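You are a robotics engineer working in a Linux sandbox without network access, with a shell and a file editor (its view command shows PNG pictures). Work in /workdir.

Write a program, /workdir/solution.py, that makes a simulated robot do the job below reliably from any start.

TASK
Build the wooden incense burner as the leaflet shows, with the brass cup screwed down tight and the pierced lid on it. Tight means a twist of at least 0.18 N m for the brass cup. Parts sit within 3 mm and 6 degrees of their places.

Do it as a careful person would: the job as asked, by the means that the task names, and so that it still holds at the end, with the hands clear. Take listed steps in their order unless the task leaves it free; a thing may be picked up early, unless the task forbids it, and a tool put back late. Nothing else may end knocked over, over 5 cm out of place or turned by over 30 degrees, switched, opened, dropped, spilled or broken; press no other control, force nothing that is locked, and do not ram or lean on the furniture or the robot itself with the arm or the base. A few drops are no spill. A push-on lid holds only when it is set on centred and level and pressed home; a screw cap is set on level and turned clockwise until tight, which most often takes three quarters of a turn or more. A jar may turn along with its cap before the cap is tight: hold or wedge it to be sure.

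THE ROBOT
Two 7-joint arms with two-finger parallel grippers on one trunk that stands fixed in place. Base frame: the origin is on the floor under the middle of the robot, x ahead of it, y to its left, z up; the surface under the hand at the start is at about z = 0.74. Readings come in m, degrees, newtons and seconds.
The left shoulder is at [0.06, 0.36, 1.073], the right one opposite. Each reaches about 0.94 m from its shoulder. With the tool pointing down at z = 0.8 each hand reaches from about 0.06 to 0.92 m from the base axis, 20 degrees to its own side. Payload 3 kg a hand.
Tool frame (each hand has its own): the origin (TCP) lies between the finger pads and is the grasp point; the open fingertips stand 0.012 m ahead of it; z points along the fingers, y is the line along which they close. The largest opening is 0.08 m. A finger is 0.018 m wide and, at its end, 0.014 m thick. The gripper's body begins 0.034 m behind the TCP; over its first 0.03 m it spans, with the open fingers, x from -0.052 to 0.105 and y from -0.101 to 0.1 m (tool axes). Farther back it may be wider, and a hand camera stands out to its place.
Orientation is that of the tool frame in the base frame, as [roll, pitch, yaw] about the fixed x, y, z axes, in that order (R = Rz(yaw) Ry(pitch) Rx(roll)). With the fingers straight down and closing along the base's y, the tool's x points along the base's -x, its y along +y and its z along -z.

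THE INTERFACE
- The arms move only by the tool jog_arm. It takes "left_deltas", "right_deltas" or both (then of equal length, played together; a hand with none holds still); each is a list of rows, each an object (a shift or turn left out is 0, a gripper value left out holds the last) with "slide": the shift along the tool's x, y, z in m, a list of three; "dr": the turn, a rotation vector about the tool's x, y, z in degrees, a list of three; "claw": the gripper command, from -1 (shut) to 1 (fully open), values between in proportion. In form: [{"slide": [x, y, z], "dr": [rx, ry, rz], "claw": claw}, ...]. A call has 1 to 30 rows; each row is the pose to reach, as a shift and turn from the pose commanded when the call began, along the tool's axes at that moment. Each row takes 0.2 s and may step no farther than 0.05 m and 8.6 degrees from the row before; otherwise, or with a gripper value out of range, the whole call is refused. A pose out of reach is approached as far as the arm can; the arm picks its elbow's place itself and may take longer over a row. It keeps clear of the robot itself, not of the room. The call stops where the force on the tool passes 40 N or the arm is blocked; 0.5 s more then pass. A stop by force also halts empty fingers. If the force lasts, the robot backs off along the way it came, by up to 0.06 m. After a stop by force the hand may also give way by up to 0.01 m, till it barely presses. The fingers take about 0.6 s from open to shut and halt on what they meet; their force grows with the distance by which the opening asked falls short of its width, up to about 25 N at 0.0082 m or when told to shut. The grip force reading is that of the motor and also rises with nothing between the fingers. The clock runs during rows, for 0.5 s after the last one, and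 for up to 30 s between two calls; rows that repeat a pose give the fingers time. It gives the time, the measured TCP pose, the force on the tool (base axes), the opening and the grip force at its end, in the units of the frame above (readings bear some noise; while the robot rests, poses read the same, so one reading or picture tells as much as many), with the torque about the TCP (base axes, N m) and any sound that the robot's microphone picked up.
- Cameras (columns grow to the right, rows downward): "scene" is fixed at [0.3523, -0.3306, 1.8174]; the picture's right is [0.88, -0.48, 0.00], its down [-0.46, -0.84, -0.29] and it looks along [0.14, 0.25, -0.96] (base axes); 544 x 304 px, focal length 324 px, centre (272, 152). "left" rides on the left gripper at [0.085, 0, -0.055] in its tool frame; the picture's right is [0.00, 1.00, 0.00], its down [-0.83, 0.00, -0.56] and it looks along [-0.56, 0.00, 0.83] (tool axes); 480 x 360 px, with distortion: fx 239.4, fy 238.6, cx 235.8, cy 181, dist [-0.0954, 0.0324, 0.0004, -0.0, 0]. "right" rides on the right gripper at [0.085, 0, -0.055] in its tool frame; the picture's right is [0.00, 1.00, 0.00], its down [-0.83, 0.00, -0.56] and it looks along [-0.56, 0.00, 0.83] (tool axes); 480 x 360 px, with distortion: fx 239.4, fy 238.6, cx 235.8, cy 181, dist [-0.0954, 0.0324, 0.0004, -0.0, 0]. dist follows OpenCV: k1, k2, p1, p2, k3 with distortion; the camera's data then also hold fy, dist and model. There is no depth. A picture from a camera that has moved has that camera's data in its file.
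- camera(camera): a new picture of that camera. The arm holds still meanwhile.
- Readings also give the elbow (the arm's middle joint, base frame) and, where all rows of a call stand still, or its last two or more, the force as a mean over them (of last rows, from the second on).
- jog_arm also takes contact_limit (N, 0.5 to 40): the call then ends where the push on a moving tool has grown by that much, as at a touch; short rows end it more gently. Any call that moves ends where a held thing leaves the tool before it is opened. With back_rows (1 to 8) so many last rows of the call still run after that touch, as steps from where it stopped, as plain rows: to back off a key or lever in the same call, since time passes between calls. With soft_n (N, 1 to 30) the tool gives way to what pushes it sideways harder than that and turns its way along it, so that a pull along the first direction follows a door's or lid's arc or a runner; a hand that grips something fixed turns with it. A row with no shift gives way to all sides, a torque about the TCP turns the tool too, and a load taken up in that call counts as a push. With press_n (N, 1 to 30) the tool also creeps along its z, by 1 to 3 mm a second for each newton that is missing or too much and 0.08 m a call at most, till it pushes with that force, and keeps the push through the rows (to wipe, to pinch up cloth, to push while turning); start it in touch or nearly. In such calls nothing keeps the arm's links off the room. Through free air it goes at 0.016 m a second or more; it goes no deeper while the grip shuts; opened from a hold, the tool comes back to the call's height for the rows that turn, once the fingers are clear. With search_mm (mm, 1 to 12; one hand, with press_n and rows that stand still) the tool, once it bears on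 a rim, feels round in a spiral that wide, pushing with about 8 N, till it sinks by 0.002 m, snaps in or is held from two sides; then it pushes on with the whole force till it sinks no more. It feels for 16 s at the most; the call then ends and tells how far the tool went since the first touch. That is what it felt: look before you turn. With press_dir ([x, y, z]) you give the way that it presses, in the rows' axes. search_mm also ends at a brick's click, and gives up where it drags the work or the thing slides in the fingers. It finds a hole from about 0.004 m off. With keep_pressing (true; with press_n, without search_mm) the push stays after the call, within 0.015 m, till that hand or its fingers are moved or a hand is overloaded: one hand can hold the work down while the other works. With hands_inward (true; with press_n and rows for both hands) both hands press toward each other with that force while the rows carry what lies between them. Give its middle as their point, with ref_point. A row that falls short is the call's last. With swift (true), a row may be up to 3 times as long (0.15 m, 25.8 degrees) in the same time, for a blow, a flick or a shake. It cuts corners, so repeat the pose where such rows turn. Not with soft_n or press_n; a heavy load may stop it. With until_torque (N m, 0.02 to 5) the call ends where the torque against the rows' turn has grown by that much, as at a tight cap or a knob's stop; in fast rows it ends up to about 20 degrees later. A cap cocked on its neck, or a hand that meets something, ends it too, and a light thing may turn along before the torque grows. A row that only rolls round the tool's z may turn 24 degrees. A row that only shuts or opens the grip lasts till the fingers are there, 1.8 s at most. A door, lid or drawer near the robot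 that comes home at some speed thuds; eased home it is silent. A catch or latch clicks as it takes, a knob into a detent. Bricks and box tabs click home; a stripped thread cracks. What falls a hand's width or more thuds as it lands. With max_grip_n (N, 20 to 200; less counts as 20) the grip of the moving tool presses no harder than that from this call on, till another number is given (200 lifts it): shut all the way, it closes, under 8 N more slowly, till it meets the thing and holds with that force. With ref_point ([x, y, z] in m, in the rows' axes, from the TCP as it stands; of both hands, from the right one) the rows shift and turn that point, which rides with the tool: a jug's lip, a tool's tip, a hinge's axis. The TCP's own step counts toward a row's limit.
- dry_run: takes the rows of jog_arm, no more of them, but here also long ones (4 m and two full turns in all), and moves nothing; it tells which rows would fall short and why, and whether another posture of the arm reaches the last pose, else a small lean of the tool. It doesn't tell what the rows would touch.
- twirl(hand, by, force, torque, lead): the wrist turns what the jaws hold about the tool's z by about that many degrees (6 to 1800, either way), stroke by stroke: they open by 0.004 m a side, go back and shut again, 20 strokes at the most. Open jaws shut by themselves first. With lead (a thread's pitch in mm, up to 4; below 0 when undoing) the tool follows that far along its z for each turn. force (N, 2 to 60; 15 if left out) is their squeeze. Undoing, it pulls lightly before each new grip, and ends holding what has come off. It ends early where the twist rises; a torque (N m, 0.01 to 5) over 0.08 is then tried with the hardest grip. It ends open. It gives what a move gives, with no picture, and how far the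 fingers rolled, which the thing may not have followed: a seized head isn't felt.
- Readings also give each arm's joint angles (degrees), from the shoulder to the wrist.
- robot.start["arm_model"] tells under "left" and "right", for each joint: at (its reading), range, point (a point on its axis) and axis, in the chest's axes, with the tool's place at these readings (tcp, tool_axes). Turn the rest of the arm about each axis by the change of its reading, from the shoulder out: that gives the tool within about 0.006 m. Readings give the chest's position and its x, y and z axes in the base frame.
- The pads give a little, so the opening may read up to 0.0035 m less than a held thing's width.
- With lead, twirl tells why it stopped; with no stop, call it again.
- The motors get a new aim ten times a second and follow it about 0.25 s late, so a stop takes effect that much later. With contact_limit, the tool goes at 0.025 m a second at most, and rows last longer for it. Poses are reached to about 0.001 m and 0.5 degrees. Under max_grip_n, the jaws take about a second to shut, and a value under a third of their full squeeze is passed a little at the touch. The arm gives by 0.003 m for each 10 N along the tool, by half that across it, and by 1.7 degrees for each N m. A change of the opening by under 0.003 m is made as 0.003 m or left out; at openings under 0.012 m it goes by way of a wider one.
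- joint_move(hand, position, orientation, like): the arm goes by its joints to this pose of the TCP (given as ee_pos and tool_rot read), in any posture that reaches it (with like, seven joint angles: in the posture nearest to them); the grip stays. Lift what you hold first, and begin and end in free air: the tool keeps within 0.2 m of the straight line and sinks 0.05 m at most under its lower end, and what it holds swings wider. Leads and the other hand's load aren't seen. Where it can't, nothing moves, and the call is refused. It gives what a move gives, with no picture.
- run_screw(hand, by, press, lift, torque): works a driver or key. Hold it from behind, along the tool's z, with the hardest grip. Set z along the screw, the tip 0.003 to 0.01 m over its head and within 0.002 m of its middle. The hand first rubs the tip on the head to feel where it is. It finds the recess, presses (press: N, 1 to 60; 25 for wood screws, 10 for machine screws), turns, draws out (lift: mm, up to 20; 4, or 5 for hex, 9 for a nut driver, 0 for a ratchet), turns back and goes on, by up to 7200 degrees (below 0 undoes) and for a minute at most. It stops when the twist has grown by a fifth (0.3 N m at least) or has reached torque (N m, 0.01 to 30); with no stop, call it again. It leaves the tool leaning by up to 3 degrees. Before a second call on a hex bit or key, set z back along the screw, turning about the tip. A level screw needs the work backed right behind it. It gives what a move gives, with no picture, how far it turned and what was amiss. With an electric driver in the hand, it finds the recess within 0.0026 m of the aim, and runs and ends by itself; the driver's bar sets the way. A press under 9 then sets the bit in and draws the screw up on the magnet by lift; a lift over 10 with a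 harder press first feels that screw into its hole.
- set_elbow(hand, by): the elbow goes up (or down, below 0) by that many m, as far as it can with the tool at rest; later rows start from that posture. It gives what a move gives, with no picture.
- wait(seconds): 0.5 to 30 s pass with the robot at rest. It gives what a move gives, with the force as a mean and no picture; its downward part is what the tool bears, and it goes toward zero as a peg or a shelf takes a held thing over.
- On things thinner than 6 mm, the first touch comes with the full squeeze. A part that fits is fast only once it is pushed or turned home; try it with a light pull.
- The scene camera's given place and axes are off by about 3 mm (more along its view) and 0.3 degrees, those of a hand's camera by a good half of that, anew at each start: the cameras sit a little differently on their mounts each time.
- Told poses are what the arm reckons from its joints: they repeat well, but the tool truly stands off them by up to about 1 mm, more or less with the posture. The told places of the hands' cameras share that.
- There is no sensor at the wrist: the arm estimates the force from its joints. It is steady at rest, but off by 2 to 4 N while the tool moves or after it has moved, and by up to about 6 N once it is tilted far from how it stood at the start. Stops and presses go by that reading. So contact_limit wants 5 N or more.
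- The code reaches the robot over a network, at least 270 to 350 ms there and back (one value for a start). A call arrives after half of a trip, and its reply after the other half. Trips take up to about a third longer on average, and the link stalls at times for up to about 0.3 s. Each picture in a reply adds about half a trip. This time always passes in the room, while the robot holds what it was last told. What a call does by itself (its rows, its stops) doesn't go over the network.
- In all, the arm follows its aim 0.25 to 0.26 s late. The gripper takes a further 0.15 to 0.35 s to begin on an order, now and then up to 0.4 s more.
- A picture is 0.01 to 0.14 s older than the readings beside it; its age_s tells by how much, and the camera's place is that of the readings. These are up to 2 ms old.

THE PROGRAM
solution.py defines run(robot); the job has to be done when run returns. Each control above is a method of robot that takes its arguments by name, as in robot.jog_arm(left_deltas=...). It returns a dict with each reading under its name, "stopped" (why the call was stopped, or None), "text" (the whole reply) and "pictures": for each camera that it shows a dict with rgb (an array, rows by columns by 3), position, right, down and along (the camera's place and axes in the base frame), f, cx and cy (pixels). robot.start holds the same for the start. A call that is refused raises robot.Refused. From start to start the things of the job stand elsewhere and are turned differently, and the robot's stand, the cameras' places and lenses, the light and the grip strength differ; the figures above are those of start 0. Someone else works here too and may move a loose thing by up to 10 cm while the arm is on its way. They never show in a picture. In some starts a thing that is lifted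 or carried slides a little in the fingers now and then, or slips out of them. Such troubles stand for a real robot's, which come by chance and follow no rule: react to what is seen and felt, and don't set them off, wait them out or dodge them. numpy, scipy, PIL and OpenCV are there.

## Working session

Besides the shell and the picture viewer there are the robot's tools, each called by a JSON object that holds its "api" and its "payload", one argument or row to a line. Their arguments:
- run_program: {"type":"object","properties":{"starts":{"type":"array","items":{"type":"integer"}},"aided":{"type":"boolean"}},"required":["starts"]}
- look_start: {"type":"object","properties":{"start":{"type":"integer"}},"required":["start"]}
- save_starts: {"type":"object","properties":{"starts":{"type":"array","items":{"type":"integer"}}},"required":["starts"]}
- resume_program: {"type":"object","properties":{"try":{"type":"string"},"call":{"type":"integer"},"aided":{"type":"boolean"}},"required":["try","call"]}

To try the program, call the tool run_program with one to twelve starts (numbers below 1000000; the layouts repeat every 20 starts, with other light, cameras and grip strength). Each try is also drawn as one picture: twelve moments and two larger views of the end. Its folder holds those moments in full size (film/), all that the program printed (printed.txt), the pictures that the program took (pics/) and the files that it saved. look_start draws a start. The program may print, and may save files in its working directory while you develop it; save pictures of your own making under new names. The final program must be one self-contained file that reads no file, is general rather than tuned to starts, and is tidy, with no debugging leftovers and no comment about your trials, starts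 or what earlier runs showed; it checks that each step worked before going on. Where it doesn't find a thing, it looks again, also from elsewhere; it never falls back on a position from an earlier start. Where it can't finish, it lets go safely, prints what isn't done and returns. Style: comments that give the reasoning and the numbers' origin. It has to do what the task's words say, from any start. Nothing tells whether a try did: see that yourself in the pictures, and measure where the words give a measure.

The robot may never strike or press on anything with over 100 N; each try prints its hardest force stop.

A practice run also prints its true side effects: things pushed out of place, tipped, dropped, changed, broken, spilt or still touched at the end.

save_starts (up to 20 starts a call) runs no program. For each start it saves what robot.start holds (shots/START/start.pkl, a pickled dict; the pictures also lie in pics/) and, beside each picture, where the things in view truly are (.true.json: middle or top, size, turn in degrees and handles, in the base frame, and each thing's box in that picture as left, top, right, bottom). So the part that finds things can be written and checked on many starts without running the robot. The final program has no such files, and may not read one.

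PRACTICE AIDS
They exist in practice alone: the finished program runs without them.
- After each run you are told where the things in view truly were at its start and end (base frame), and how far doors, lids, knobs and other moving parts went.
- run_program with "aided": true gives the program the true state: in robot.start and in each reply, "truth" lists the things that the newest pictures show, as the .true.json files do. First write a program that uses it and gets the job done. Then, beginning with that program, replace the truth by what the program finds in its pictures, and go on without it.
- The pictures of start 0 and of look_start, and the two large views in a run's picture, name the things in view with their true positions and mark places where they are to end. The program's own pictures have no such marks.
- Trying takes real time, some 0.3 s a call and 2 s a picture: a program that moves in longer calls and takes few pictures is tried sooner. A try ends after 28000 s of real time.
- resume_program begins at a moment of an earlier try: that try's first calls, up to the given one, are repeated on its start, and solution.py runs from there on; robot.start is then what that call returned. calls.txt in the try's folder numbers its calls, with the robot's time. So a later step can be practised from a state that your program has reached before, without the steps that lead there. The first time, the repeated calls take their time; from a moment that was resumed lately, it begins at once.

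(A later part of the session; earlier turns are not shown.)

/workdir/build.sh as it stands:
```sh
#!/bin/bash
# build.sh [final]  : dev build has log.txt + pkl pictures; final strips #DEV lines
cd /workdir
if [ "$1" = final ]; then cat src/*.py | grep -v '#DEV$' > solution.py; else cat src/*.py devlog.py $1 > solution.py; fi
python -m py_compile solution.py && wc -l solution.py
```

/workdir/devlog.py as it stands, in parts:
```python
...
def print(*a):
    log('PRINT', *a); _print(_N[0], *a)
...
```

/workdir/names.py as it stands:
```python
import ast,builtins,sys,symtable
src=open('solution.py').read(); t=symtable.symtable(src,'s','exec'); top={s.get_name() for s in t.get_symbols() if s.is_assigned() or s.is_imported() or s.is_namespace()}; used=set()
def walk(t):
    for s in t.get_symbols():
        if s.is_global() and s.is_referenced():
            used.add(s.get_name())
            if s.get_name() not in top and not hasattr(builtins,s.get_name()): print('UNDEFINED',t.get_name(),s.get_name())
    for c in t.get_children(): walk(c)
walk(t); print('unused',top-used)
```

```bash
cd /workdir && ./build.sh final && python names.py; awk 'length>100' solution.py; grep -n 'log(\|DEV\|open(\|pickle\|truth' solution.py; diff solution_final_v3.py solution.py
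```

```text
2099 solution.py
unused {'run'}
13a14
> from itertools import product
1634c1635
<         """Moves the loose part that hems a fallen pillar in, if there is one."""
---
>         """Moves the loose part or the foot that hems a fallen pillar in, if there is one."""
1636a1638,1639
>         # Beside the foot means not on it, and no farther off than half the palm and half the foot.
>         beside = 0.05 < length((self.table.last_seen["burner"].middle - pillar.middle)[:2]) < 0.17
1640c1643
<         else:
---
>         elif not (beside and self.slide_foot(pillar)):
1641a1645,1674
> 
>     def ways_to_slide(self, foot, pillar):
>         """Poses with the open jaws round the foot's rod, and free ways for a pad to push it."""
>         points, apart = self.table.obstacles(foot), (foot.middle - pillar.middle) * [1, 1, 0]
>         for yaw, sense in product(range(0, 360, 90), (-1, 1)):
>             # Between the pillars and as low as the palm allows, so that the foot doesn't rock.
>             tool = hand_pose(foot.pose.at_height(101 * MM).p, foot.pose.yaw + yaw)
>             x, y, _ = sense * tool.inverse()(points).T
>             # The foot's sides are 58 mm from the rod; it may veer by 15 mm and stops 42 mm short.
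>             span = y[(y > 58 * MM) & (abs(x) < 73 * MM)].min(initial=0.22) - 0.1
>             way = sense * max(span, 0) * tool.R[:, 1]
>             gain = length(apart + way) - length(apart)
>             if gain > 20 * MM and self.hand.at_ease(tool.p + way):
>                 yield Option(tool, 14 * MM, -gain / MM, aside=way)
> 
>     def slide_foot(self, pillar):
>         """Slides the foot away from a pillar; tells whether there was a way to."""
>         self.count_pillars()                         # which measures the foot from close by
>         foot, hand, height = self.find("burner"), self.hand, self.carry_height()
>         option = self.choose(self.ways_to_slide(foot, pillar), height, foot)
>         if not option:
>             return False
>         self.counted = False                         # the recount also sees where the foot ends up
>         hand.travel(option.tool.at_height(height), option.opening)
>         hand.creep(option.tool)
>         # Slowly and without gripping, as a jolt would throw the seated pillars out.
>         hand.feel(option.tool.shifted(option.aside))
>         foot.pose = foot.pose.shifted(hand.pose.p - option.tool.p)
>         self.let_go(self.release_opening())
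>         return True
```

```bash
cd /workdir && cp solution.py solution_final_v4.py && cp -r src src_ctx10c; md5sum solution.py
```

```text
8a47c046819d82c486323c61ff402d5a  solution.py
```

{"api": "run_program", "payload": {
  "starts": [600,601,602,603,604,605,606,607,608,609]
}}

```text
start 600: the program ran to its end; ended at 870 s after 500 calls; force stops 0; side effects: none; picture: runs/094_start600/film.png
truly, at the start (base frame, m): burner foot middle [0.532, -0.096, 0.806], turned 93.0 degrees; brass pillar middle [0.559, 0.22, 0.791], turned -124.0 degrees; brass pillar middle [0.533, 0.182, 0.791], turned -124.0 degrees; brass pillar middle [0.508, 0.144, 0.791], turned -124.0 degrees; brass pillar middle [0.482, 0.106, 0.791], turned -124.0 degrees; burner crown middle [0.663, -0.283, 0.77], turned -142.0 degrees; pierced lid middle [0.436, -0.282, 0.766], turned -97.0 degrees; brass cup middle [0.577, -0.483, 0.766], turned 106.0 degrees; pillar rack middle [0.52, 0.163, 0.753], turned -124.0 degrees; leaflet middle [0.872, 0.051, 0.873], turned -85.0 degrees
truly, at the end (base frame, m): burner foot middle [0.535, -0.088, 0.806], turned 76.0 degrees; brass pillar middle [0.501, -0.109, 0.821], turned -49.0 degrees; brass pillar middle [0.514, -0.055, 0.821], turned 102.0 degrees; brass pillar middle [0.556, -0.122, 0.821], turned -139.0 degrees; brass pillar middle [0.569, -0.067, 0.821], turned 179.0 degrees; burner crown middle [0.535, -0.088, 0.876], turned 166.0 degrees; pierced lid middle [0.536, -0.089, 0.932], turned -123.0 degrees; brass cup middle [0.535, -0.088, 0.887], turned 121.0 degrees
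Setback: the part slipped out of the fingers.
Setback: the part slipped out of the fingers.
Setback: the pillar isn't where it was.
The incense burner is built.

start 601: the program ran to its end; ended at 534 s after 345 calls; force stops 0; side effects: none; picture: runs/094_start601/film.png
truly, at the start (base frame, m): burner foot middle [0.652, 0.058, 0.806], turned 19.0 degrees; brass pillar middle [0.536, 0.351, 0.791], turned -80.0 degrees; brass pillar middle [0.544, 0.306, 0.791], turned -80.0 degrees; brass pillar middle [0.552, 0.261, 0.791], turned -80.0 degrees; brass pillar middle [0.56, 0.215, 0.791], turned -80.0 degrees; burner crown middle [0.593, -0.209, 0.77], turned -70.0 degrees; pierced lid middle [0.636, -0.336, 0.766], turned -69.0 degrees; brass cup middle [0.637, -0.423, 0.766], turned -58.0 degrees; pillar rack middle [0.548, 0.283, 0.753], turned -80.0 degrees; leaflet middle [0.859, 0.094, 0.873], turned -94.0 degrees
truly, at the end (base frame, m): burner foot middle [0.654, 0.059, 0.806], turned 15.0 degrees; burner crown middle [0.654, 0.059, 0.876], turned 15.0 degrees; pierced lid middle [0.655, 0.059, 0.932], turned -104.0 degrees; brass cup middle [0.654, 0.059, 0.887], turned -63.0 degrees; pillar rack middle [0.548, 0.283, 0.753], turned -80.0 degrees
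The incense burner is built.

start 602: the program ran to its end; ended at 551 s after 361 calls; force stops 0; side effects: none; picture: runs/094_start602/film.png
truly, at the start (base frame, m): burner foot middle [0.642, 0.001, 0.806], turned 160.0 degrees; brass pillar middle [0.639, 0.33, 0.791], turned -99.0 degrees; brass pillar middle [0.632, 0.284, 0.791], turned -99.0 degrees; brass pillar middle [0.624, 0.239, 0.791], turned -99.0 degrees; brass pillar middle [0.617, 0.193, 0.791], turned -99.0 degrees; burner crown middle [0.388, -0.008, 0.77], turned 9.0 degrees; pierced lid middle [0.628, -0.382, 0.766], turned -83.0 degrees; brass cup middle [0.64, -0.239, 0.766], turned -143.0 degrees; pillar rack middle [0.628, 0.261, 0.753], turned -99.0 degrees; leaflet middle [0.874, -0.093, 0.873], turned -90.0 degrees
truly, at the end (base frame, m): burner foot middle [0.647, 0.007, 0.806], turned 140.0 degrees; brass pillar middle [0.645, 0.046, 0.821], turned -118.0 degrees; brass pillar middle [0.608, 0.004, 0.821], turned -72.0 degrees; brass pillar middle [0.651, -0.032, 0.821], turned -117.0 degrees; burner crown middle [0.648, 0.007, 0.876], turned 49.0 degrees; pierced lid middle [0.647, 0.007, 0.932], turned -86.0 degrees; brass cup middle [0.647, 0.007, 0.887], turned -176.0 degrees; pillar rack middle [0.628, 0.261, 0.753], turned -99.0 degrees
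The incense burner is built.

start 603: the program ran to its end; ended at 870 s after 506 calls; force stops 0; side effects: none; picture: runs/094_start603/film.png
truly, at the start (base frame, m): burner foot middle [0.53, -0.019, 0.806], turned 80.0 degrees; brass pillar middle [0.677, 0.256, 0.791], turned -97.0 degrees; brass pillar middle [0.671, 0.21, 0.791], turned -97.0 degrees; brass pillar middle [0.665, 0.165, 0.791], turned -97.0 degrees; brass pillar middle [0.659, 0.119, 0.791], turned -97.0 degrees; burner crown middle [0.596, -0.21, 0.77], turned 45.0 degrees; pierced lid middle [0.74, -0.434, 0.766], turned -55.0 degrees; brass cup middle [0.599, -0.346, 0.766], turned -167.0 degrees; pillar rack middle [0.668, 0.187, 0.753], turned -97.0 degrees
truly, at the end (base frame, m): burner foot middle [0.535, -0.021, 0.806], turned 64.0 degrees; brass pillar middle [0.522, 0.016, 0.821], turned -106.0 degrees; brass pillar middle [0.498, -0.034, 0.821], turned 166.0 degrees; brass pillar middle [0.573, -0.008, 0.821], turned -103.0 degrees; brass pillar middle [0.548, -0.058, 0.821], turned -148.0 degrees; burner crown middle [0.536, -0.021, 0.876], turned 64.0 degrees; pierced lid middle [0.536, -0.02, 0.932], turned -85.0 degrees; brass cup middle [0.535, -0.021, 0.887], turned 7.0 degrees
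Setback: the crown isn't where it was.
Setback: the part slipped out of the fingers.
Setback: the part slipped out of the fingers.
The incense burner is built.

start 604: the program ran to its end; ended at 558 s after 361 calls; force stops 0; side effects: none; picture: runs/094_start604/film.png
truly, at the start (base frame, m): burner foot middle [0.627, 0.072, 0.806], turned 21.0 degrees; brass pillar middle [0.532, 0.339, 0.791], turned -82.0 degrees; brass pillar middle [0.538, 0.294, 0.791], turned -82.0 degrees; brass pillar middle [0.545, 0.248, 0.791], turned -82.0 degrees; brass pillar middle [0.552, 0.203, 0.791], turned -82.0 degrees; burner crown middle [0.649, -0.152, 0.77], turned 97.0 degrees; pierced lid middle [0.402, -0.091, 0.766], turned 109.0 degrees; brass cup middle [0.654, -0.32, 0.766], turned -40.0 degrees; pillar rack middle [0.542, 0.271, 0.753], turned -82.0 degrees; leaflet middle [0.899, 0.028, 0.873], turned -87.0 degrees
truly, at the end (base frame, m): burner foot middle [0.633, 0.077, 0.806], turned 9.0 degrees; burner crown middle [0.633, 0.077, 0.876], turned 99.0 degrees; pierced lid middle [0.634, 0.076, 0.932], turned 91.0 degrees; brass cup middle [0.633, 0.077, 0.887], turned -67.0 degrees; pillar rack middle [0.542, 0.271, 0.753], turned -82.0 degrees
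The incense burner is built.

start 605: the program ran to its end; ended at 589 s after 365 calls; force stops 0; side effects: none; picture: runs/094_start605/film.png
truly, at the start (base frame, m): burner foot middle [0.52, 0.033, 0.806], turned 152.0 degrees; brass pillar middle [0.66, 0.331, 0.791], turned -94.0 degrees; brass pillar middle [0.656, 0.286, 0.791], turned -94.0 degrees; brass pillar middle [0.653, 0.24, 0.791], turned -94.0 degrees; brass pillar middle [0.65, 0.194, 0.791], turned -94.0 degrees; burner crown middle [0.636, -0.224, 0.77], turned 86.0 degrees; pierced lid middle [0.66, -0.098, 0.766], turned 96.0 degrees; brass cup middle [0.649, 0.041, 0.766], turned 94.0 degrees; pillar rack middle [0.655, 0.263, 0.753], turned -94.0 degrees; leaflet middle [0.838, 0.128, 0.873], turned -97.0 degrees
truly, at the end (base frame, m): burner foot middle [0.533, 0.035, 0.806], turned 136.0 degrees; brass pillar middle [0.494, 0.034, 0.821], turned 148.0 degrees; brass pillar middle [0.533, -0.005, 0.821], turned -122.0 degrees; burner crown middle [0.533, 0.035, 0.876], turned 135.0 degrees; pierced lid middle [0.532, 0.035, 0.932], turned 76.0 degrees; brass cup middle [0.533, 0.035, 0.887], turned 149.0 degrees; pillar rack middle [0.655, 0.263, 0.753], turned -94.0 degrees
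The incense burner is built.

start 606: the program ran to its end; ended at 569 s after 348 calls; force stops 0; side effects: none; picture: runs/094_start606/film.png
truly, at the start (base frame, m): burner foot middle [0.489, 0.129, 0.806], turned 159.0 degrees; brass pillar middle [0.643, 0.403, 0.791], turned -91.0 degrees; brass pillar middle [0.642, 0.357, 0.791], turned -91.0 degrees; brass pillar middle [0.641, 0.311, 0.791], turned -91.0 degrees; brass pillar middle [0.64, 0.265, 0.791], turned -91.0 degrees; burner crown middle [0.578, -0.109, 0.77], turned 136.0 degrees; pierced lid middle [0.434, -0.281, 0.766], turned 33.0 degrees; brass cup middle [0.753, -0.148, 0.766], turned -170.0 degrees; pillar rack middle [0.642, 0.334, 0.753], turned -91.0 degrees; leaflet middle [0.869, 0.149, 0.873], turned -104.0 degrees
truly, at the end (base frame, m): burner foot middle [0.488, 0.141, 0.806], turned 157.0 degrees; brass pillar middle [0.473, 0.177, 0.821], turned -110.0 degrees; brass pillar middle [0.451, 0.126, 0.821], turned -55.0 degrees; brass pillar middle [0.524, 0.155, 0.821], turned -63.0 degrees; brass pillar middle [0.502, 0.104, 0.821], turned -103.0 degrees; burner crown middle [0.488, 0.141, 0.876], turned 157.0 degrees; pierced lid middle [0.488, 0.141, 0.932], turned 31.0 degrees; brass cup middle [0.488, 0.141, 0.887], turned -150.0 degrees; pillar rack middle [0.642, 0.334, 0.753], turned -91.0 degrees
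The incense burner is built.

start 607: the program ran to its end; ended at 515 s after 343 calls; force stops 0; side effects: none; picture: runs/094_start607/film.png
truly, at the start (base frame, m): burner foot middle [0.531, 0.045, 0.806], turned 3.0 degrees; brass pillar middle [0.685, 0.344, 0.791], turned -98.0 degrees; brass pillar middle [0.679, 0.299, 0.791], turned -98.0 degrees; brass pillar middle [0.673, 0.253, 0.791], turned -98.0 degrees; brass pillar middle [0.667, 0.208, 0.791], turned -98.0 degrees; burner crown middle [0.573, -0.17, 0.77], turned 145.0 degrees; pierced lid middle [0.792, -0.332, 0.766], turned 12.0 degrees; brass cup middle [0.708, -0.193, 0.766], turned 121.0 degrees; pillar rack middle [0.676, 0.276, 0.753], turned -98.0 degrees
truly, at the end (base frame, m): burner foot middle [0.534, 0.044, 0.806], turned -1.0 degrees; brass pillar middle [0.506, 0.073, 0.821], turned -79.0 degrees; brass pillar middle [0.505, 0.016, 0.821], turned -163.0 degrees; brass pillar middle [0.562, 0.072, 0.821], turned -122.0 degrees; brass pillar middle [0.561, 0.016, 0.821], turned -123.0 degrees; burner crown middle [0.534, 0.044, 0.876], turned 179.0 degrees; pierced lid middle [0.534, 0.044, 0.932], turned 0.0 degrees; brass cup middle [0.534, 0.044, 0.887], turned 122.0 degrees; pillar rack middle [0.676, 0.276, 0.753], turned -98.0 degrees
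The incense burner is built.

start 608: the program ran to its end; ended at 652 s after 394 calls; force stops 0; side effects: none; picture: runs/094_start608/film.png
truly, at the start (base frame, m): burner foot middle [0.675, -0.105, 0.806], turned 79.0 degrees; brass pillar middle [0.649, 0.15, 0.791], turned -125.0 degrees; brass pillar middle [0.622, 0.112, 0.791], turned -125.0 degrees; brass pillar middle [0.596, 0.074, 0.791], turned -125.0 degrees; brass pillar middle [0.57, 0.036, 0.791], turned -125.0 degrees; burner crown middle [0.434, -0.174, 0.77], turned 124.0 degrees; pierced lid middle [0.557, -0.491, 0.766], turned -58.0 degrees; brass cup middle [0.706, -0.266, 0.766], turned -131.0 degrees; pillar rack middle [0.609, 0.093, 0.753], turned -125.0 degrees; leaflet middle [0.874, -0.063, 0.873], turned -85.0 degrees
truly, at the end (base frame, m): burner foot middle [0.676, -0.099, 0.806], turned 71.0 degrees; brass pillar middle [0.64, -0.116, 0.821], turned 179.0 degrees; brass pillar middle [0.659, -0.064, 0.821], turned 129.0 degrees; brass pillar middle [0.693, -0.135, 0.821], turned -31.0 degrees; brass pillar middle [0.712, -0.082, 0.821], turned -122.0 degrees; burner crown middle [0.676, -0.099, 0.876], turned 71.0 degrees; pierced lid middle [0.675, -0.099, 0.932], turned -26.0 degrees; brass cup middle [0.676, -0.099, 0.887], turned -168.0 degrees
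Setback: the part slipped out of the fingers.
The incense burner is built.

start 609: the program ran to its end; ended at 570 s after 381 calls; force stops 0; side effects: none; picture: runs/094_start609/film.png
truly, at the start (base frame, m): burner foot middle [0.384, -0.058, 0.806], turned -105.0 degrees; brass pillar middle [0.552, 0.338, 0.791], turned -82.0 degrees; brass pillar middle [0.559, 0.292, 0.791], turned -82.0 degrees; brass pillar middle [0.565, 0.247, 0.791], turned -82.0 degrees; brass pillar middle [0.572, 0.201, 0.791], turned -82.0 degrees; burner crown middle [0.607, -0.112, 0.77], turned -75.0 degrees; pierced lid middle [0.616, -0.365, 0.766], turned 155.0 degrees; brass cup middle [0.524, -0.257, 0.766], turned -77.0 degrees; leaflet middle [0.811, -0.032, 0.873], turned -85.0 degrees; pillar rack middle [0.562, 0.27, 0.753], turned -82.0 degrees; clay pot middle [0.89, -0.52, 0.786], turned -90.0 degrees
truly, at the end (base frame, m): burner foot middle [0.384, -0.051, 0.806], turned -111.0 degrees; brass pillar middle [0.368, -0.015, 0.821], turned -97.0 degrees; brass pillar middle [0.348, -0.066, 0.821], turned 121.0 degrees; brass pillar middle [0.42, -0.034, 0.821], turned -94.0 degrees; brass pillar middle [0.4, -0.086, 0.821], turned -144.0 degrees; burner crown middle [0.384, -0.051, 0.876], turned -21.0 degrees; pierced lid middle [0.383, -0.05, 0.932], turned 112.0 degrees; brass cup middle [0.384, -0.051, 0.887], turned -86.0 degrees; pillar rack middle [0.563, 0.27, 0.753], turned -82.0 degrees
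Setback: the part slipped out of the fingers.
Setback: the crown isn't where it was.
The incense burner is built.
```

```bash
cd /workdir && md5sum solution.py solution_final_v4.py && wc solution.py && python -c "import ast;ast.parse(open('solution.py').read());print('ok')"
```

```text
8a47c046819d82c486323c61ff402d5a  solution.py
8a47c046819d82c486323c61ff402d5a  solution_final_v4.py
  2099  12716 102518 solution.py
ok
```

{"api": "run_program", "payload": {
  "starts": [610,611,612,613,614,615,616,617,618,619]
}}

```text
start 610: the program ran to its end; ended at 563 s after 367 calls; force stops 0; side effects: none; picture: runs/095_start610/film.png
truly, at the start (base frame, m): burner foot middle [0.519, -0.16, 0.806], turned -48.0 degrees; brass pillar middle [0.594, 0.19, 0.791], turned -82.0 degrees; brass pillar middle [0.6, 0.144, 0.791], turned -82.0 degrees; brass pillar middle [0.606, 0.099, 0.791], turned -82.0 degrees; brass pillar middle [0.613, 0.053, 0.791], turned -82.0 degrees; burner crown middle [0.452, 0.139, 0.77], turned 57.0 degrees; pierced lid middle [0.778, -0.317, 0.766], turned 156.0 degrees; brass cup middle [0.4, -0.318, 0.766], turned -20.0 degrees; pillar rack middle [0.603, 0.121, 0.753], turned -82.0 degrees; leaflet middle [0.836, -0.022, 0.873], turned -84.0 degrees
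truly, at the end (base frame, m): burner foot middle [0.521, -0.159, 0.806], turned -61.0 degrees; brass pillar middle [0.532, -0.12, 0.821], turned -136.0 degrees; brass pillar middle [0.483, -0.147, 0.821], turned 129.0 degrees; brass pillar middle [0.559, -0.17, 0.821], turned -93.0 degrees; brass pillar middle [0.509, -0.196, 0.821], turned -140.0 degrees; burner crown middle [0.521, -0.159, 0.876], turned 29.0 degrees; pierced lid middle [0.521, -0.158, 0.932], turned 136.0 degrees; brass cup middle [0.521, -0.159, 0.887], turned -26.0 degrees
The incense burner is built.

start 611: the program ran to its end; ended at 567 s after 356 calls; force stops 0; side effects: none; picture: runs/095_start611/film.png
truly, at the start (base frame, m): burner foot middle [0.64, 0.052, 0.806], turned -43.0 degrees; brass pillar middle [0.714, 0.331, 0.791], turned -86.0 degrees; brass pillar middle [0.718, 0.285, 0.791], turned -86.0 degrees; brass pillar middle [0.722, 0.239, 0.791], turned -86.0 degrees; brass pillar middle [0.725, 0.193, 0.791], turned -86.0 degrees; burner crown middle [0.574, -0.131, 0.77], turned -102.0 degrees; pierced lid middle [0.799, -0.399, 0.766], turned -174.0 degrees; brass cup middle [0.648, -0.272, 0.766], turned -17.0 degrees; pillar rack middle [0.72, 0.262, 0.753], turned -86.0 degrees
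truly, at the end (base frame, m): burner foot middle [0.641, 0.055, 0.806], turned -54.0 degrees; brass pillar middle [0.602, 0.06, 0.821], turned -83.0 degrees; brass pillar middle [0.647, 0.093, 0.821], turned -131.0 degrees; brass pillar middle [0.635, 0.016, 0.821], turned -131.0 degrees; burner crown middle [0.641, 0.054, 0.876], turned -54.0 degrees; pierced lid middle [0.641, 0.054, 0.932], turned 166.0 degrees; brass cup middle [0.641, 0.055, 0.887], turned -21.0 degrees
Setback: the crown isn't where it was.
The incense burner is built.

start 612: the program ran to its end; ended at 563 s after 355 calls; force stops 0; side effects: none; picture: runs/095_start612/film.png
truly, at the start (base frame, m): burner foot middle [0.531, 0.079, 0.806], turned 76.0 degrees; brass pillar middle [0.629, 0.347, 0.791], turned -64.0 degrees; brass pillar middle [0.649, 0.306, 0.791], turned -64.0 degrees; brass pillar middle [0.669, 0.264, 0.791], turned -64.0 degrees; brass pillar middle [0.69, 0.223, 0.791], turned -64.0 degrees; burner crown middle [0.53, -0.191, 0.77], turned 127.0 degrees; pierced lid middle [0.659, -0.163, 0.766], turned 169.0 degrees; brass cup middle [0.565, -0.042, 0.766], turned -89.0 degrees; pillar rack middle [0.659, 0.285, 0.753], turned -64.0 degrees
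truly, at the end (base frame, m): burner foot middle [0.533, 0.087, 0.806], turned 59.0 degrees; brass pillar middle [0.523, 0.125, 0.821], turned -108.0 degrees; brass pillar middle [0.542, 0.049, 0.821], turned -154.0 degrees; brass pillar middle [0.495, 0.078, 0.821], turned 162.0 degrees; brass pillar middle [0.572, 0.097, 0.821], turned -109.0 degrees; burner crown middle [0.533, 0.088, 0.876], turned 149.0 degrees; pierced lid middle [0.533, 0.088, 0.932], turned 170.0 degrees; brass cup middle [0.533, 0.087, 0.887], turned -157.0 degrees; pillar rack middle [0.659, 0.285, 0.753], turned -64.0 degrees
Setback: the lid isn't where it was.
The incense burner is built.

start 613: the program ran to its end; ended at 541 s after 360 calls; force stops 0; side effects: none; picture: runs/095_start613/film.png
truly, at the start (base frame, m): burner foot middle [0.626, -0.01, 0.806], turned 71.0 degrees; brass pillar middle [0.431, 0.301, 0.791], turned -93.0 degrees; brass pillar middle [0.429, 0.255, 0.791], turned -93.0 degrees; brass pillar middle [0.427, 0.209, 0.791], turned -93.0 degrees; brass pillar middle [0.424, 0.163, 0.791], turned -93.0 degrees; burner crown middle [0.352, -0.086, 0.77], turned 108.0 degrees; pierced lid middle [0.504, -0.255, 0.766], turned -55.0 degrees; brass cup middle [0.285, -0.298, 0.766], turned -46.0 degrees; pillar rack middle [0.428, 0.232, 0.753], turned -93.0 degrees; leaflet middle [0.824, -0.039, 0.873], turned -91.0 degrees
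truly, at the end (base frame, m): burner foot middle [0.629, -0.007, 0.806], turned 65.0 degrees; brass pillar middle [0.615, 0.03, 0.821], turned -102.0 degrees; brass pillar middle [0.592, -0.021, 0.821], turned 168.0 degrees; brass pillar middle [0.642, -0.045, 0.821], turned -148.0 degrees; brass pillar middle [0.666, 0.007, 0.821], turned -82.0 degrees; burner crown middle [0.629, -0.007, 0.876], turned -25.0 degrees; pierced lid middle [0.628, -0.006, 0.932], turned -80.0 degrees; brass cup middle [0.629, -0.007, 0.887], turned -8.0 degrees; pillar rack middle [0.428, 0.232, 0.753], turned -93.0 degrees
The incense burner is built.

start 614: the program ran to its end; ended at 554 s after 354 calls; force stops 0; side effects: none; picture: runs/095_start614/film.png
truly, at the start (base frame, m): burner foot middle [0.618, 0.013, 0.806], turned -13.0 degrees; brass pillar middle [0.633, 0.323, 0.791], turned -103.0 degrees; brass pillar middle [0.622, 0.279, 0.791], turned -103.0 degrees; brass pillar middle [0.611, 0.234, 0.791], turned -103.0 degrees; brass pillar middle [0.601, 0.189, 0.791], turned -103.0 degrees; burner crown middle [0.63, -0.197, 0.77], turned -117.0 degrees; pierced lid middle [0.622, -0.329, 0.766], turned 6.0 degrees; brass cup middle [0.61, -0.415, 0.766], turned 11.0 degrees; pillar rack middle [0.617, 0.256, 0.753], turned -103.0 degrees; leaflet middle [0.902, -0.094, 0.873], turned -96.0 degrees
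truly, at the end (base frame, m): burner foot middle [0.621, 0.019, 0.806], turned -32.0 degrees; brass pillar middle [0.612, 0.057, 0.821], turned -108.0 degrees; brass pillar middle [0.582, 0.01, 0.821], turned 161.0 degrees; brass pillar middle [0.659, 0.028, 0.821], turned -109.0 degrees; brass pillar middle [0.63, -0.019, 0.821], turned -154.0 degrees; burner crown middle [0.621, 0.019, 0.876], turned -121.0 degrees; pierced lid middle [0.621, 0.02, 0.932], turned -31.0 degrees; brass cup middle [0.621, 0.019, 0.887], turned -8.0 degrees; pillar rack middle [0.617, 0.256, 0.753], turned -103.0 degrees
The incense burner is built.

start 615: the program ran to its end; ended at 529 s after 337 calls; force stops 0; side effects: none; picture: runs/095_start615/film.png
truly, at the start (base frame, m): burner foot middle [0.662, -0.049, 0.806], turned 155.0 degrees; brass pillar middle [0.439, 0.163, 0.791], turned -65.0 degrees; brass pillar middle [0.458, 0.121, 0.791], turned -65.0 degrees; brass pillar middle [0.477, 0.08, 0.791], turned -65.0 degrees; brass pillar middle [0.496, 0.038, 0.791], turned -65.0 degrees; burner crown middle [0.649, -0.247, 0.77], turned -103.0 degrees; pierced lid middle [0.522, -0.407, 0.766], turned -146.0 degrees; brass cup middle [0.672, -0.413, 0.766], turned -67.0 degrees; pillar rack middle [0.467, 0.101, 0.753], turned -65.0 degrees
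truly, at the end (base frame, m): burner foot middle [0.668, -0.047, 0.806], turned 122.0 degrees; brass pillar middle [0.658, -0.085, 0.821], turned -73.0 degrees; brass pillar middle [0.677, -0.008, 0.821], turned -74.0 degrees; brass pillar middle [0.706, -0.056, 0.821], turned -116.0 degrees; burner crown middle [0.668, -0.046, 0.876], turned -149.0 degrees; pierced lid middle [0.668, -0.047, 0.932], turned -167.0 degrees; brass cup middle [0.668, -0.047, 0.887], turned -112.0 degrees
The incense burner is built.

start 616: the program ran to its end; ended at 529 s after 342 calls; force stops 0; side effects: none; picture: runs/095_start616/film.png
truly, at the start (base frame, m): burner foot middle [0.505, 0.09, 0.806], turned -174.0 degrees; brass pillar middle [0.576, 0.354, 0.791], turned -72.0 degrees; brass pillar middle [0.591, 0.311, 0.791], turned -72.0 degrees; brass pillar middle [0.605, 0.267, 0.791], turned -72.0 degrees; brass pillar middle [0.619, 0.223, 0.791], turned -72.0 degrees; burner crown middle [0.39, -0.187, 0.77], turned 70.0 degrees; pierced lid middle [0.543, -0.247, 0.766], turned -97.0 degrees; brass cup middle [0.675, -0.245, 0.766], turned -13.0 degrees; leaflet middle [0.84, 0.084, 0.873], turned -88.0 degrees; pillar rack middle [0.598, 0.289, 0.753], turned -72.0 degrees
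truly, at the end (base frame, m): burner foot middle [0.508, 0.093, 0.806], turned -177.0 degrees; brass pillar middle [0.479, 0.119, 0.821], turned -120.0 degrees; brass pillar middle [0.482, 0.064, 0.821], turned -165.0 degrees; brass pillar middle [0.535, 0.122, 0.821], turned -76.0 degrees; brass pillar middle [0.538, 0.066, 0.821], turned -120.0 degrees; burner crown middle [0.508, 0.093, 0.876], turned -177.0 degrees; pierced lid middle [0.508, 0.093, 0.932], turned -119.0 degrees; brass cup middle [0.508, 0.093, 0.887], turned 6.0 degrees; pillar rack middle [0.598, 0.289, 0.753], turned -72.0 degrees
The incense burner is built.

start 617: the program ran to its end; ended at 528 s after 338 calls; force stops 0; side effects: none; picture: runs/095_start617/film.png
truly, at the start (base frame, m): burner foot middle [0.461, 0.072, 0.806], turned 98.0 degrees; brass pillar middle [0.477, 0.343, 0.791], turned -113.0 degrees; brass pillar middle [0.459, 0.301, 0.791], turned -113.0 degrees; brass pillar middle [0.441, 0.258, 0.791], turned -113.0 degrees; brass pillar middle [0.424, 0.216, 0.791], turned -113.0 degrees; burner crown middle [0.379, -0.212, 0.77], turned 172.0 degrees; pierced lid middle [0.516, -0.378, 0.766], turned 14.0 degrees; brass cup middle [0.532, -0.173, 0.766], turned -162.0 degrees; pillar rack middle [0.45, 0.28, 0.753], turned -113.0 degrees; leaflet middle [0.708, 0.073, 0.873], turned -94.0 degrees
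truly, at the end (base frame, m): burner foot middle [0.46, 0.076, 0.806], turned 94.0 degrees; brass pillar middle [0.431, 0.102, 0.821], turned 172.0 degrees; brass pillar middle [0.434, 0.047, 0.821], turned -163.0 degrees; brass pillar middle [0.487, 0.106, 0.821], turned -118.0 degrees; brass pillar middle [0.49, 0.05, 0.821], turned -118.0 degrees; burner crown middle [0.461, 0.077, 0.876], turned -86.0 degrees; pierced lid middle [0.461, 0.077, 0.932], turned -3.0 degrees; brass cup middle [0.46, 0.076, 0.887], turned -150.0 degrees; pillar rack middle [0.45, 0.28, 0.753], turned -113.0 degrees
The incense burner is built.

start 618: the program ran to its end; ended at 546 s after 355 calls; force stops 0; side effects: none; picture: runs/095_start618/film.png
truly, at the start (base frame, m): burner foot middle [0.406, 0.093, 0.806], turned -2.0 degrees; brass pillar middle [0.436, 0.354, 0.791], turned -78.0 degrees; brass pillar middle [0.446, 0.309, 0.791], turned -78.0 degrees; brass pillar middle [0.456, 0.264, 0.791], turned -78.0 degrees; brass pillar middle [0.465, 0.219, 0.791], turned -78.0 degrees; burner crown middle [0.341, -0.087, 0.77], turned -161.0 degrees; pierced lid middle [0.545, -0.252, 0.766], turned -105.0 degrees; brass cup middle [0.595, -0.003, 0.766], turned 48.0 degrees; pillar rack middle [0.451, 0.286, 0.753], turned -78.0 degrees; leaflet middle [0.81, 0.075, 0.873], turned -91.0 degrees
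truly, at the end (base frame, m): burner foot middle [0.418, 0.091, 0.806], turned -14.0 degrees; burner crown middle [0.418, 0.091, 0.876], turned -105.0 degrees; pierced lid middle [0.418, 0.091, 0.932], turned -129.0 degrees; brass cup middle [0.418, 0.091, 0.887], turned -43.0 degrees; pillar rack middle [0.451, 0.286, 0.753], turned -78.0 degrees
Setback: the cup isn't where it was.
The incense burner is built.

start 619: the program ran to its end; ended at 517 s after 337 calls; force stops 0; side effects: none; picture: runs/095_start619/film.png
truly, at the start (base frame, m): burner foot middle [0.616, -0.179, 0.806], turned -78.0 degrees; brass pillar middle [0.54, 0.184, 0.791], turned -68.0 degrees; brass pillar middle [0.558, 0.142, 0.791], turned -68.0 degrees; brass pillar middle [0.575, 0.099, 0.791], turned -68.0 degrees; brass pillar middle [0.592, 0.057, 0.791], turned -68.0 degrees; burner crown middle [0.434, -0.223, 0.77], turned 46.0 degrees; pierced lid middle [0.728, -0.38, 0.766], turned 21.0 degrees; brass cup middle [0.605, -0.299, 0.766], turned 120.0 degrees; pillar rack middle [0.566, 0.121, 0.753], turned -68.0 degrees; leaflet middle [0.858, -0.105, 0.873], turned -86.0 degrees
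truly, at the end (base frame, m): burner foot middle [0.619, -0.17, 0.806], turned -94.0 degrees; brass pillar middle [0.589, -0.196, 0.821], turned -110.0 degrees; brass pillar middle [0.593, -0.14, 0.821], turned -151.0 degrees; brass pillar middle [0.645, -0.199, 0.821], turned -155.0 degrees; brass pillar middle [0.648, -0.144, 0.821], turned -107.0 degrees; burner crown middle [0.619, -0.17, 0.876], turned -4.0 degrees; pierced lid middle [0.619, -0.17, 0.932], turned -35.0 degrees; brass cup middle [0.619, -0.17, 0.887], turned 2.0 degrees
The incense burner is built.
```

View /workdir/runs/095_start618/film.png

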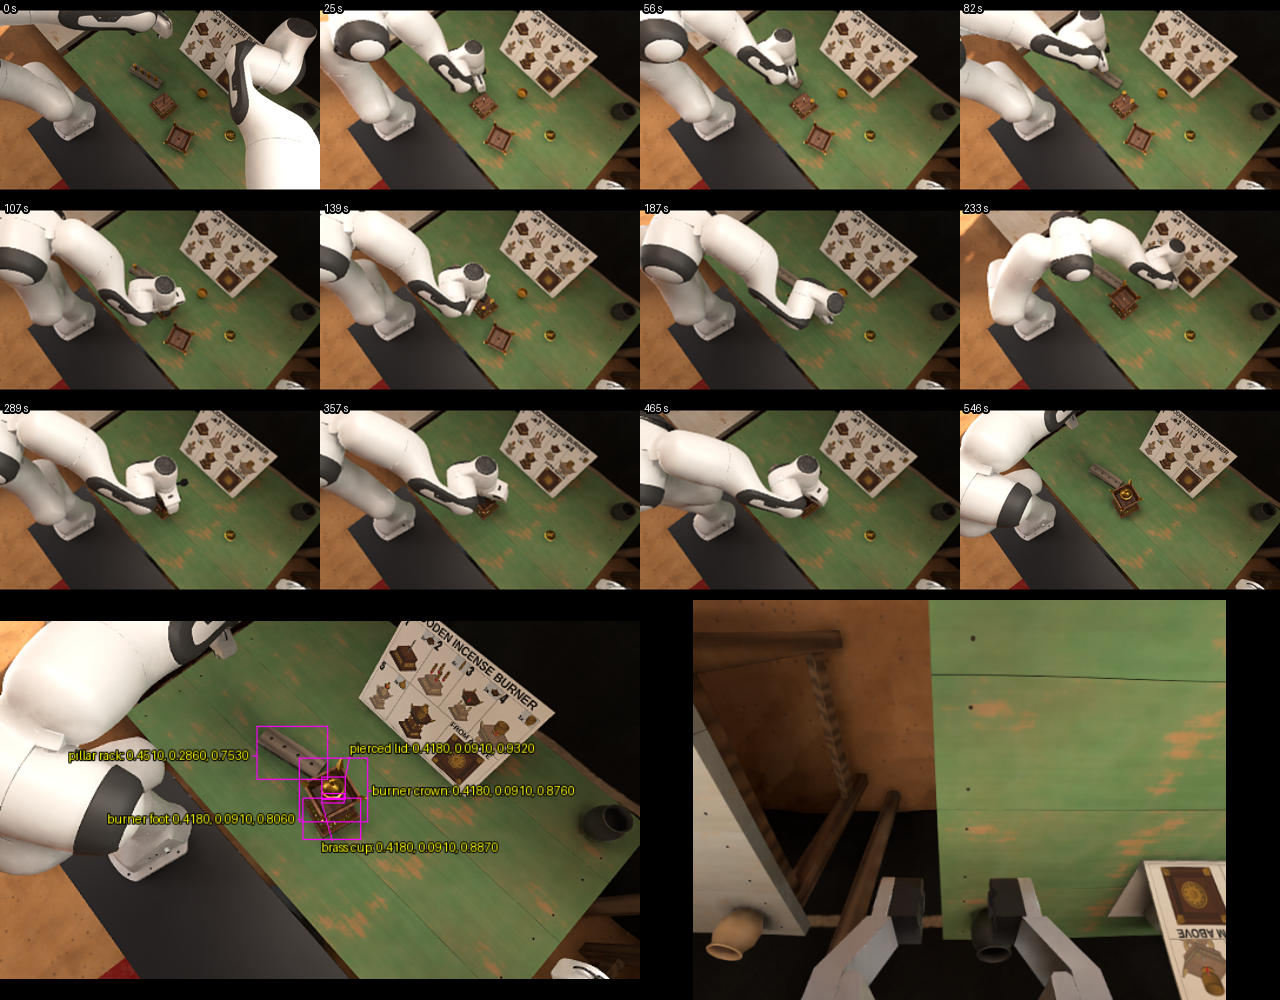

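View /workdir/runs/095_start615/film.png

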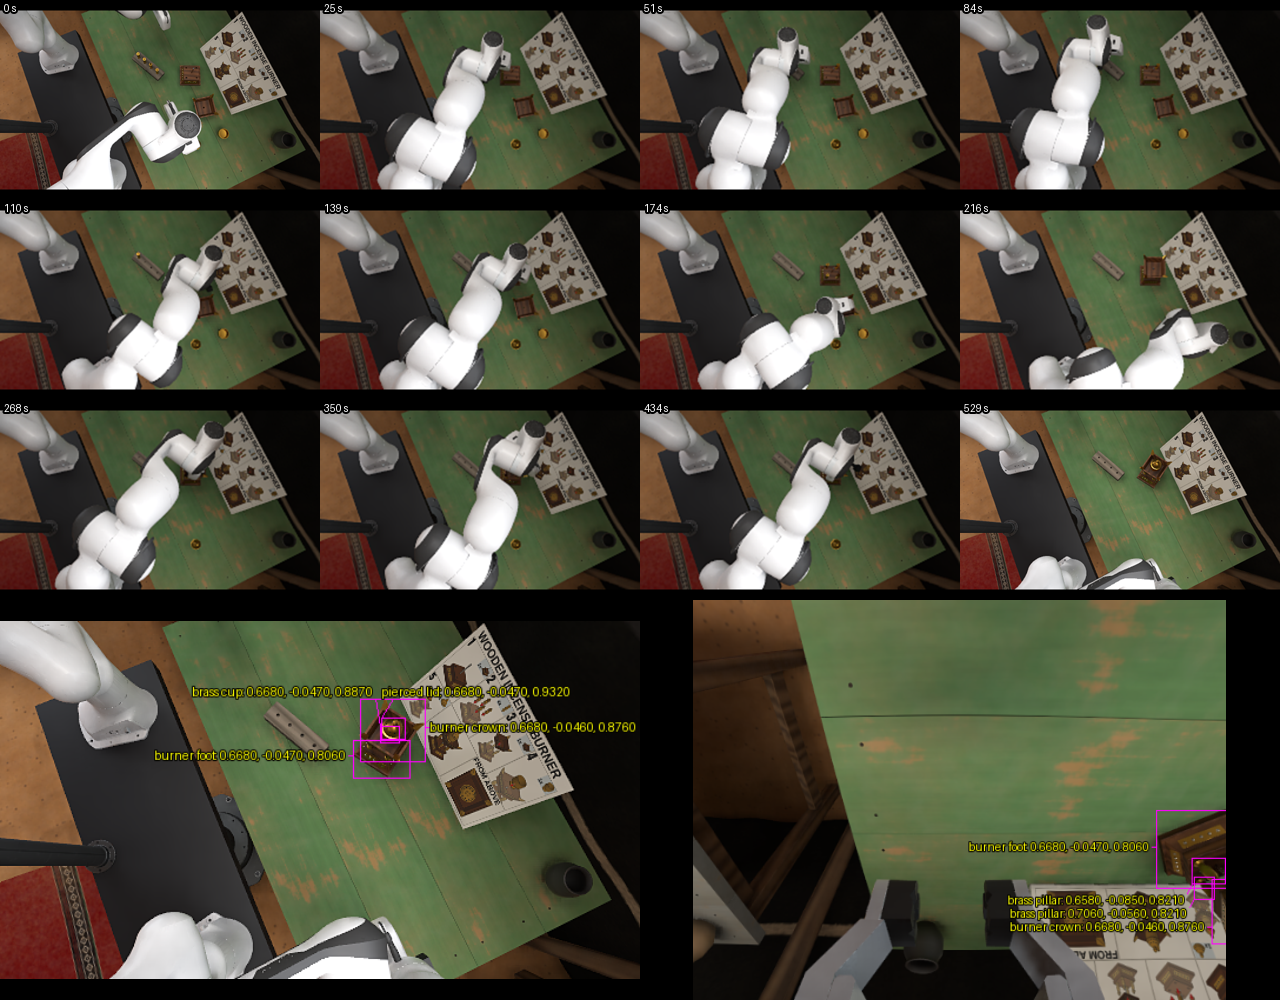

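```bash
cd /workdir; grep -n "def " src/e_build.py
```

```text
24:def backed(tool, by):
28:def above(option, height):
32:def room(option, points):
41:def grasp(tool, width, penalty):
45:def grasps(name, pose):
65:def lying_grasps(name, pose):
70:    def over(point, yaw, lean):
95:def detours(start, goal, centre, radius):
123:    def __init__(self, robot):
136:    def use(self, hand):
141:    def hand_for(self, pose):
146:    def lose(self, name):
153:    def look(self, wanted=None):
157:    def measure_grip(self, view):
169:    def search(self, name, found):
188:    def find(self, name):
192:    def look_at(self, point, side):
202:    def look_on_burner(self, name):
209:    def pin_down(self, name):
227:    def loose(self, name):
241:    def carry_height(self):
245:    def cost(self, option, points):
264:    def choose(self, options, height, without=None):
280:    def least_heights(self, poses, floor):
296:    def sidestep(self, tool):
301:    def lift(self, aside):
304:    def way_to(self, goal, floor):
306:        def way_through(points):
326:    def fetch(self, name):
334:    def pick(self, name):
360:    def hover_over(self, name):
386:    def choose_grasp(self, name, height):
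401:    def make_room(self, pillar):
413:    def ways_to_slide(self, foot, pillar):
427:    def slide_foot(self, pillar):
443:    def close_in(self, name, thing, option):
457:    def release_opening(self):
460:    def let_go(self, opening):
465:    def resting_places(self):
479:    def ways_to_set_down(self, lean):
490:    def choose_set_down(self, height):
509:    def set_down(self):
526:    def hover_at(self, seat):
556:    def compare(self, seat):
568:    def align(self, seat):
586:    def push_down(self, way):
594:    def join(self, seat):
620:    def inspect(self, sides, extra=None):
634:    def sits(self, name, seat, sides=(None, 50, -10, 20)):
646:    def confirm(self, name, seat):
651:    def count_pillars(self):
675:    def take_stock(self):
691:    def twist(self, angle):
701:    def stroke_start(self):
706:    def look_at_cup(self):
720:    def grip_mounted_cup(self):
728:    def stroke(self, free, step):
749:    def tighten(self):
773:    def next_hole(self):
778:        def rank(hole):
785:    def put_on(self, name):
795:    def add_pillar(self):
801:    def add(self, name):
809:    def todo(self):
812:    def advance(self):
826:    def back_off(self, keep_hold):
845:    def insist(self, step, *arguments):
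860:    def survey(self):
863:    def build(self):
875:def run(robot):
```

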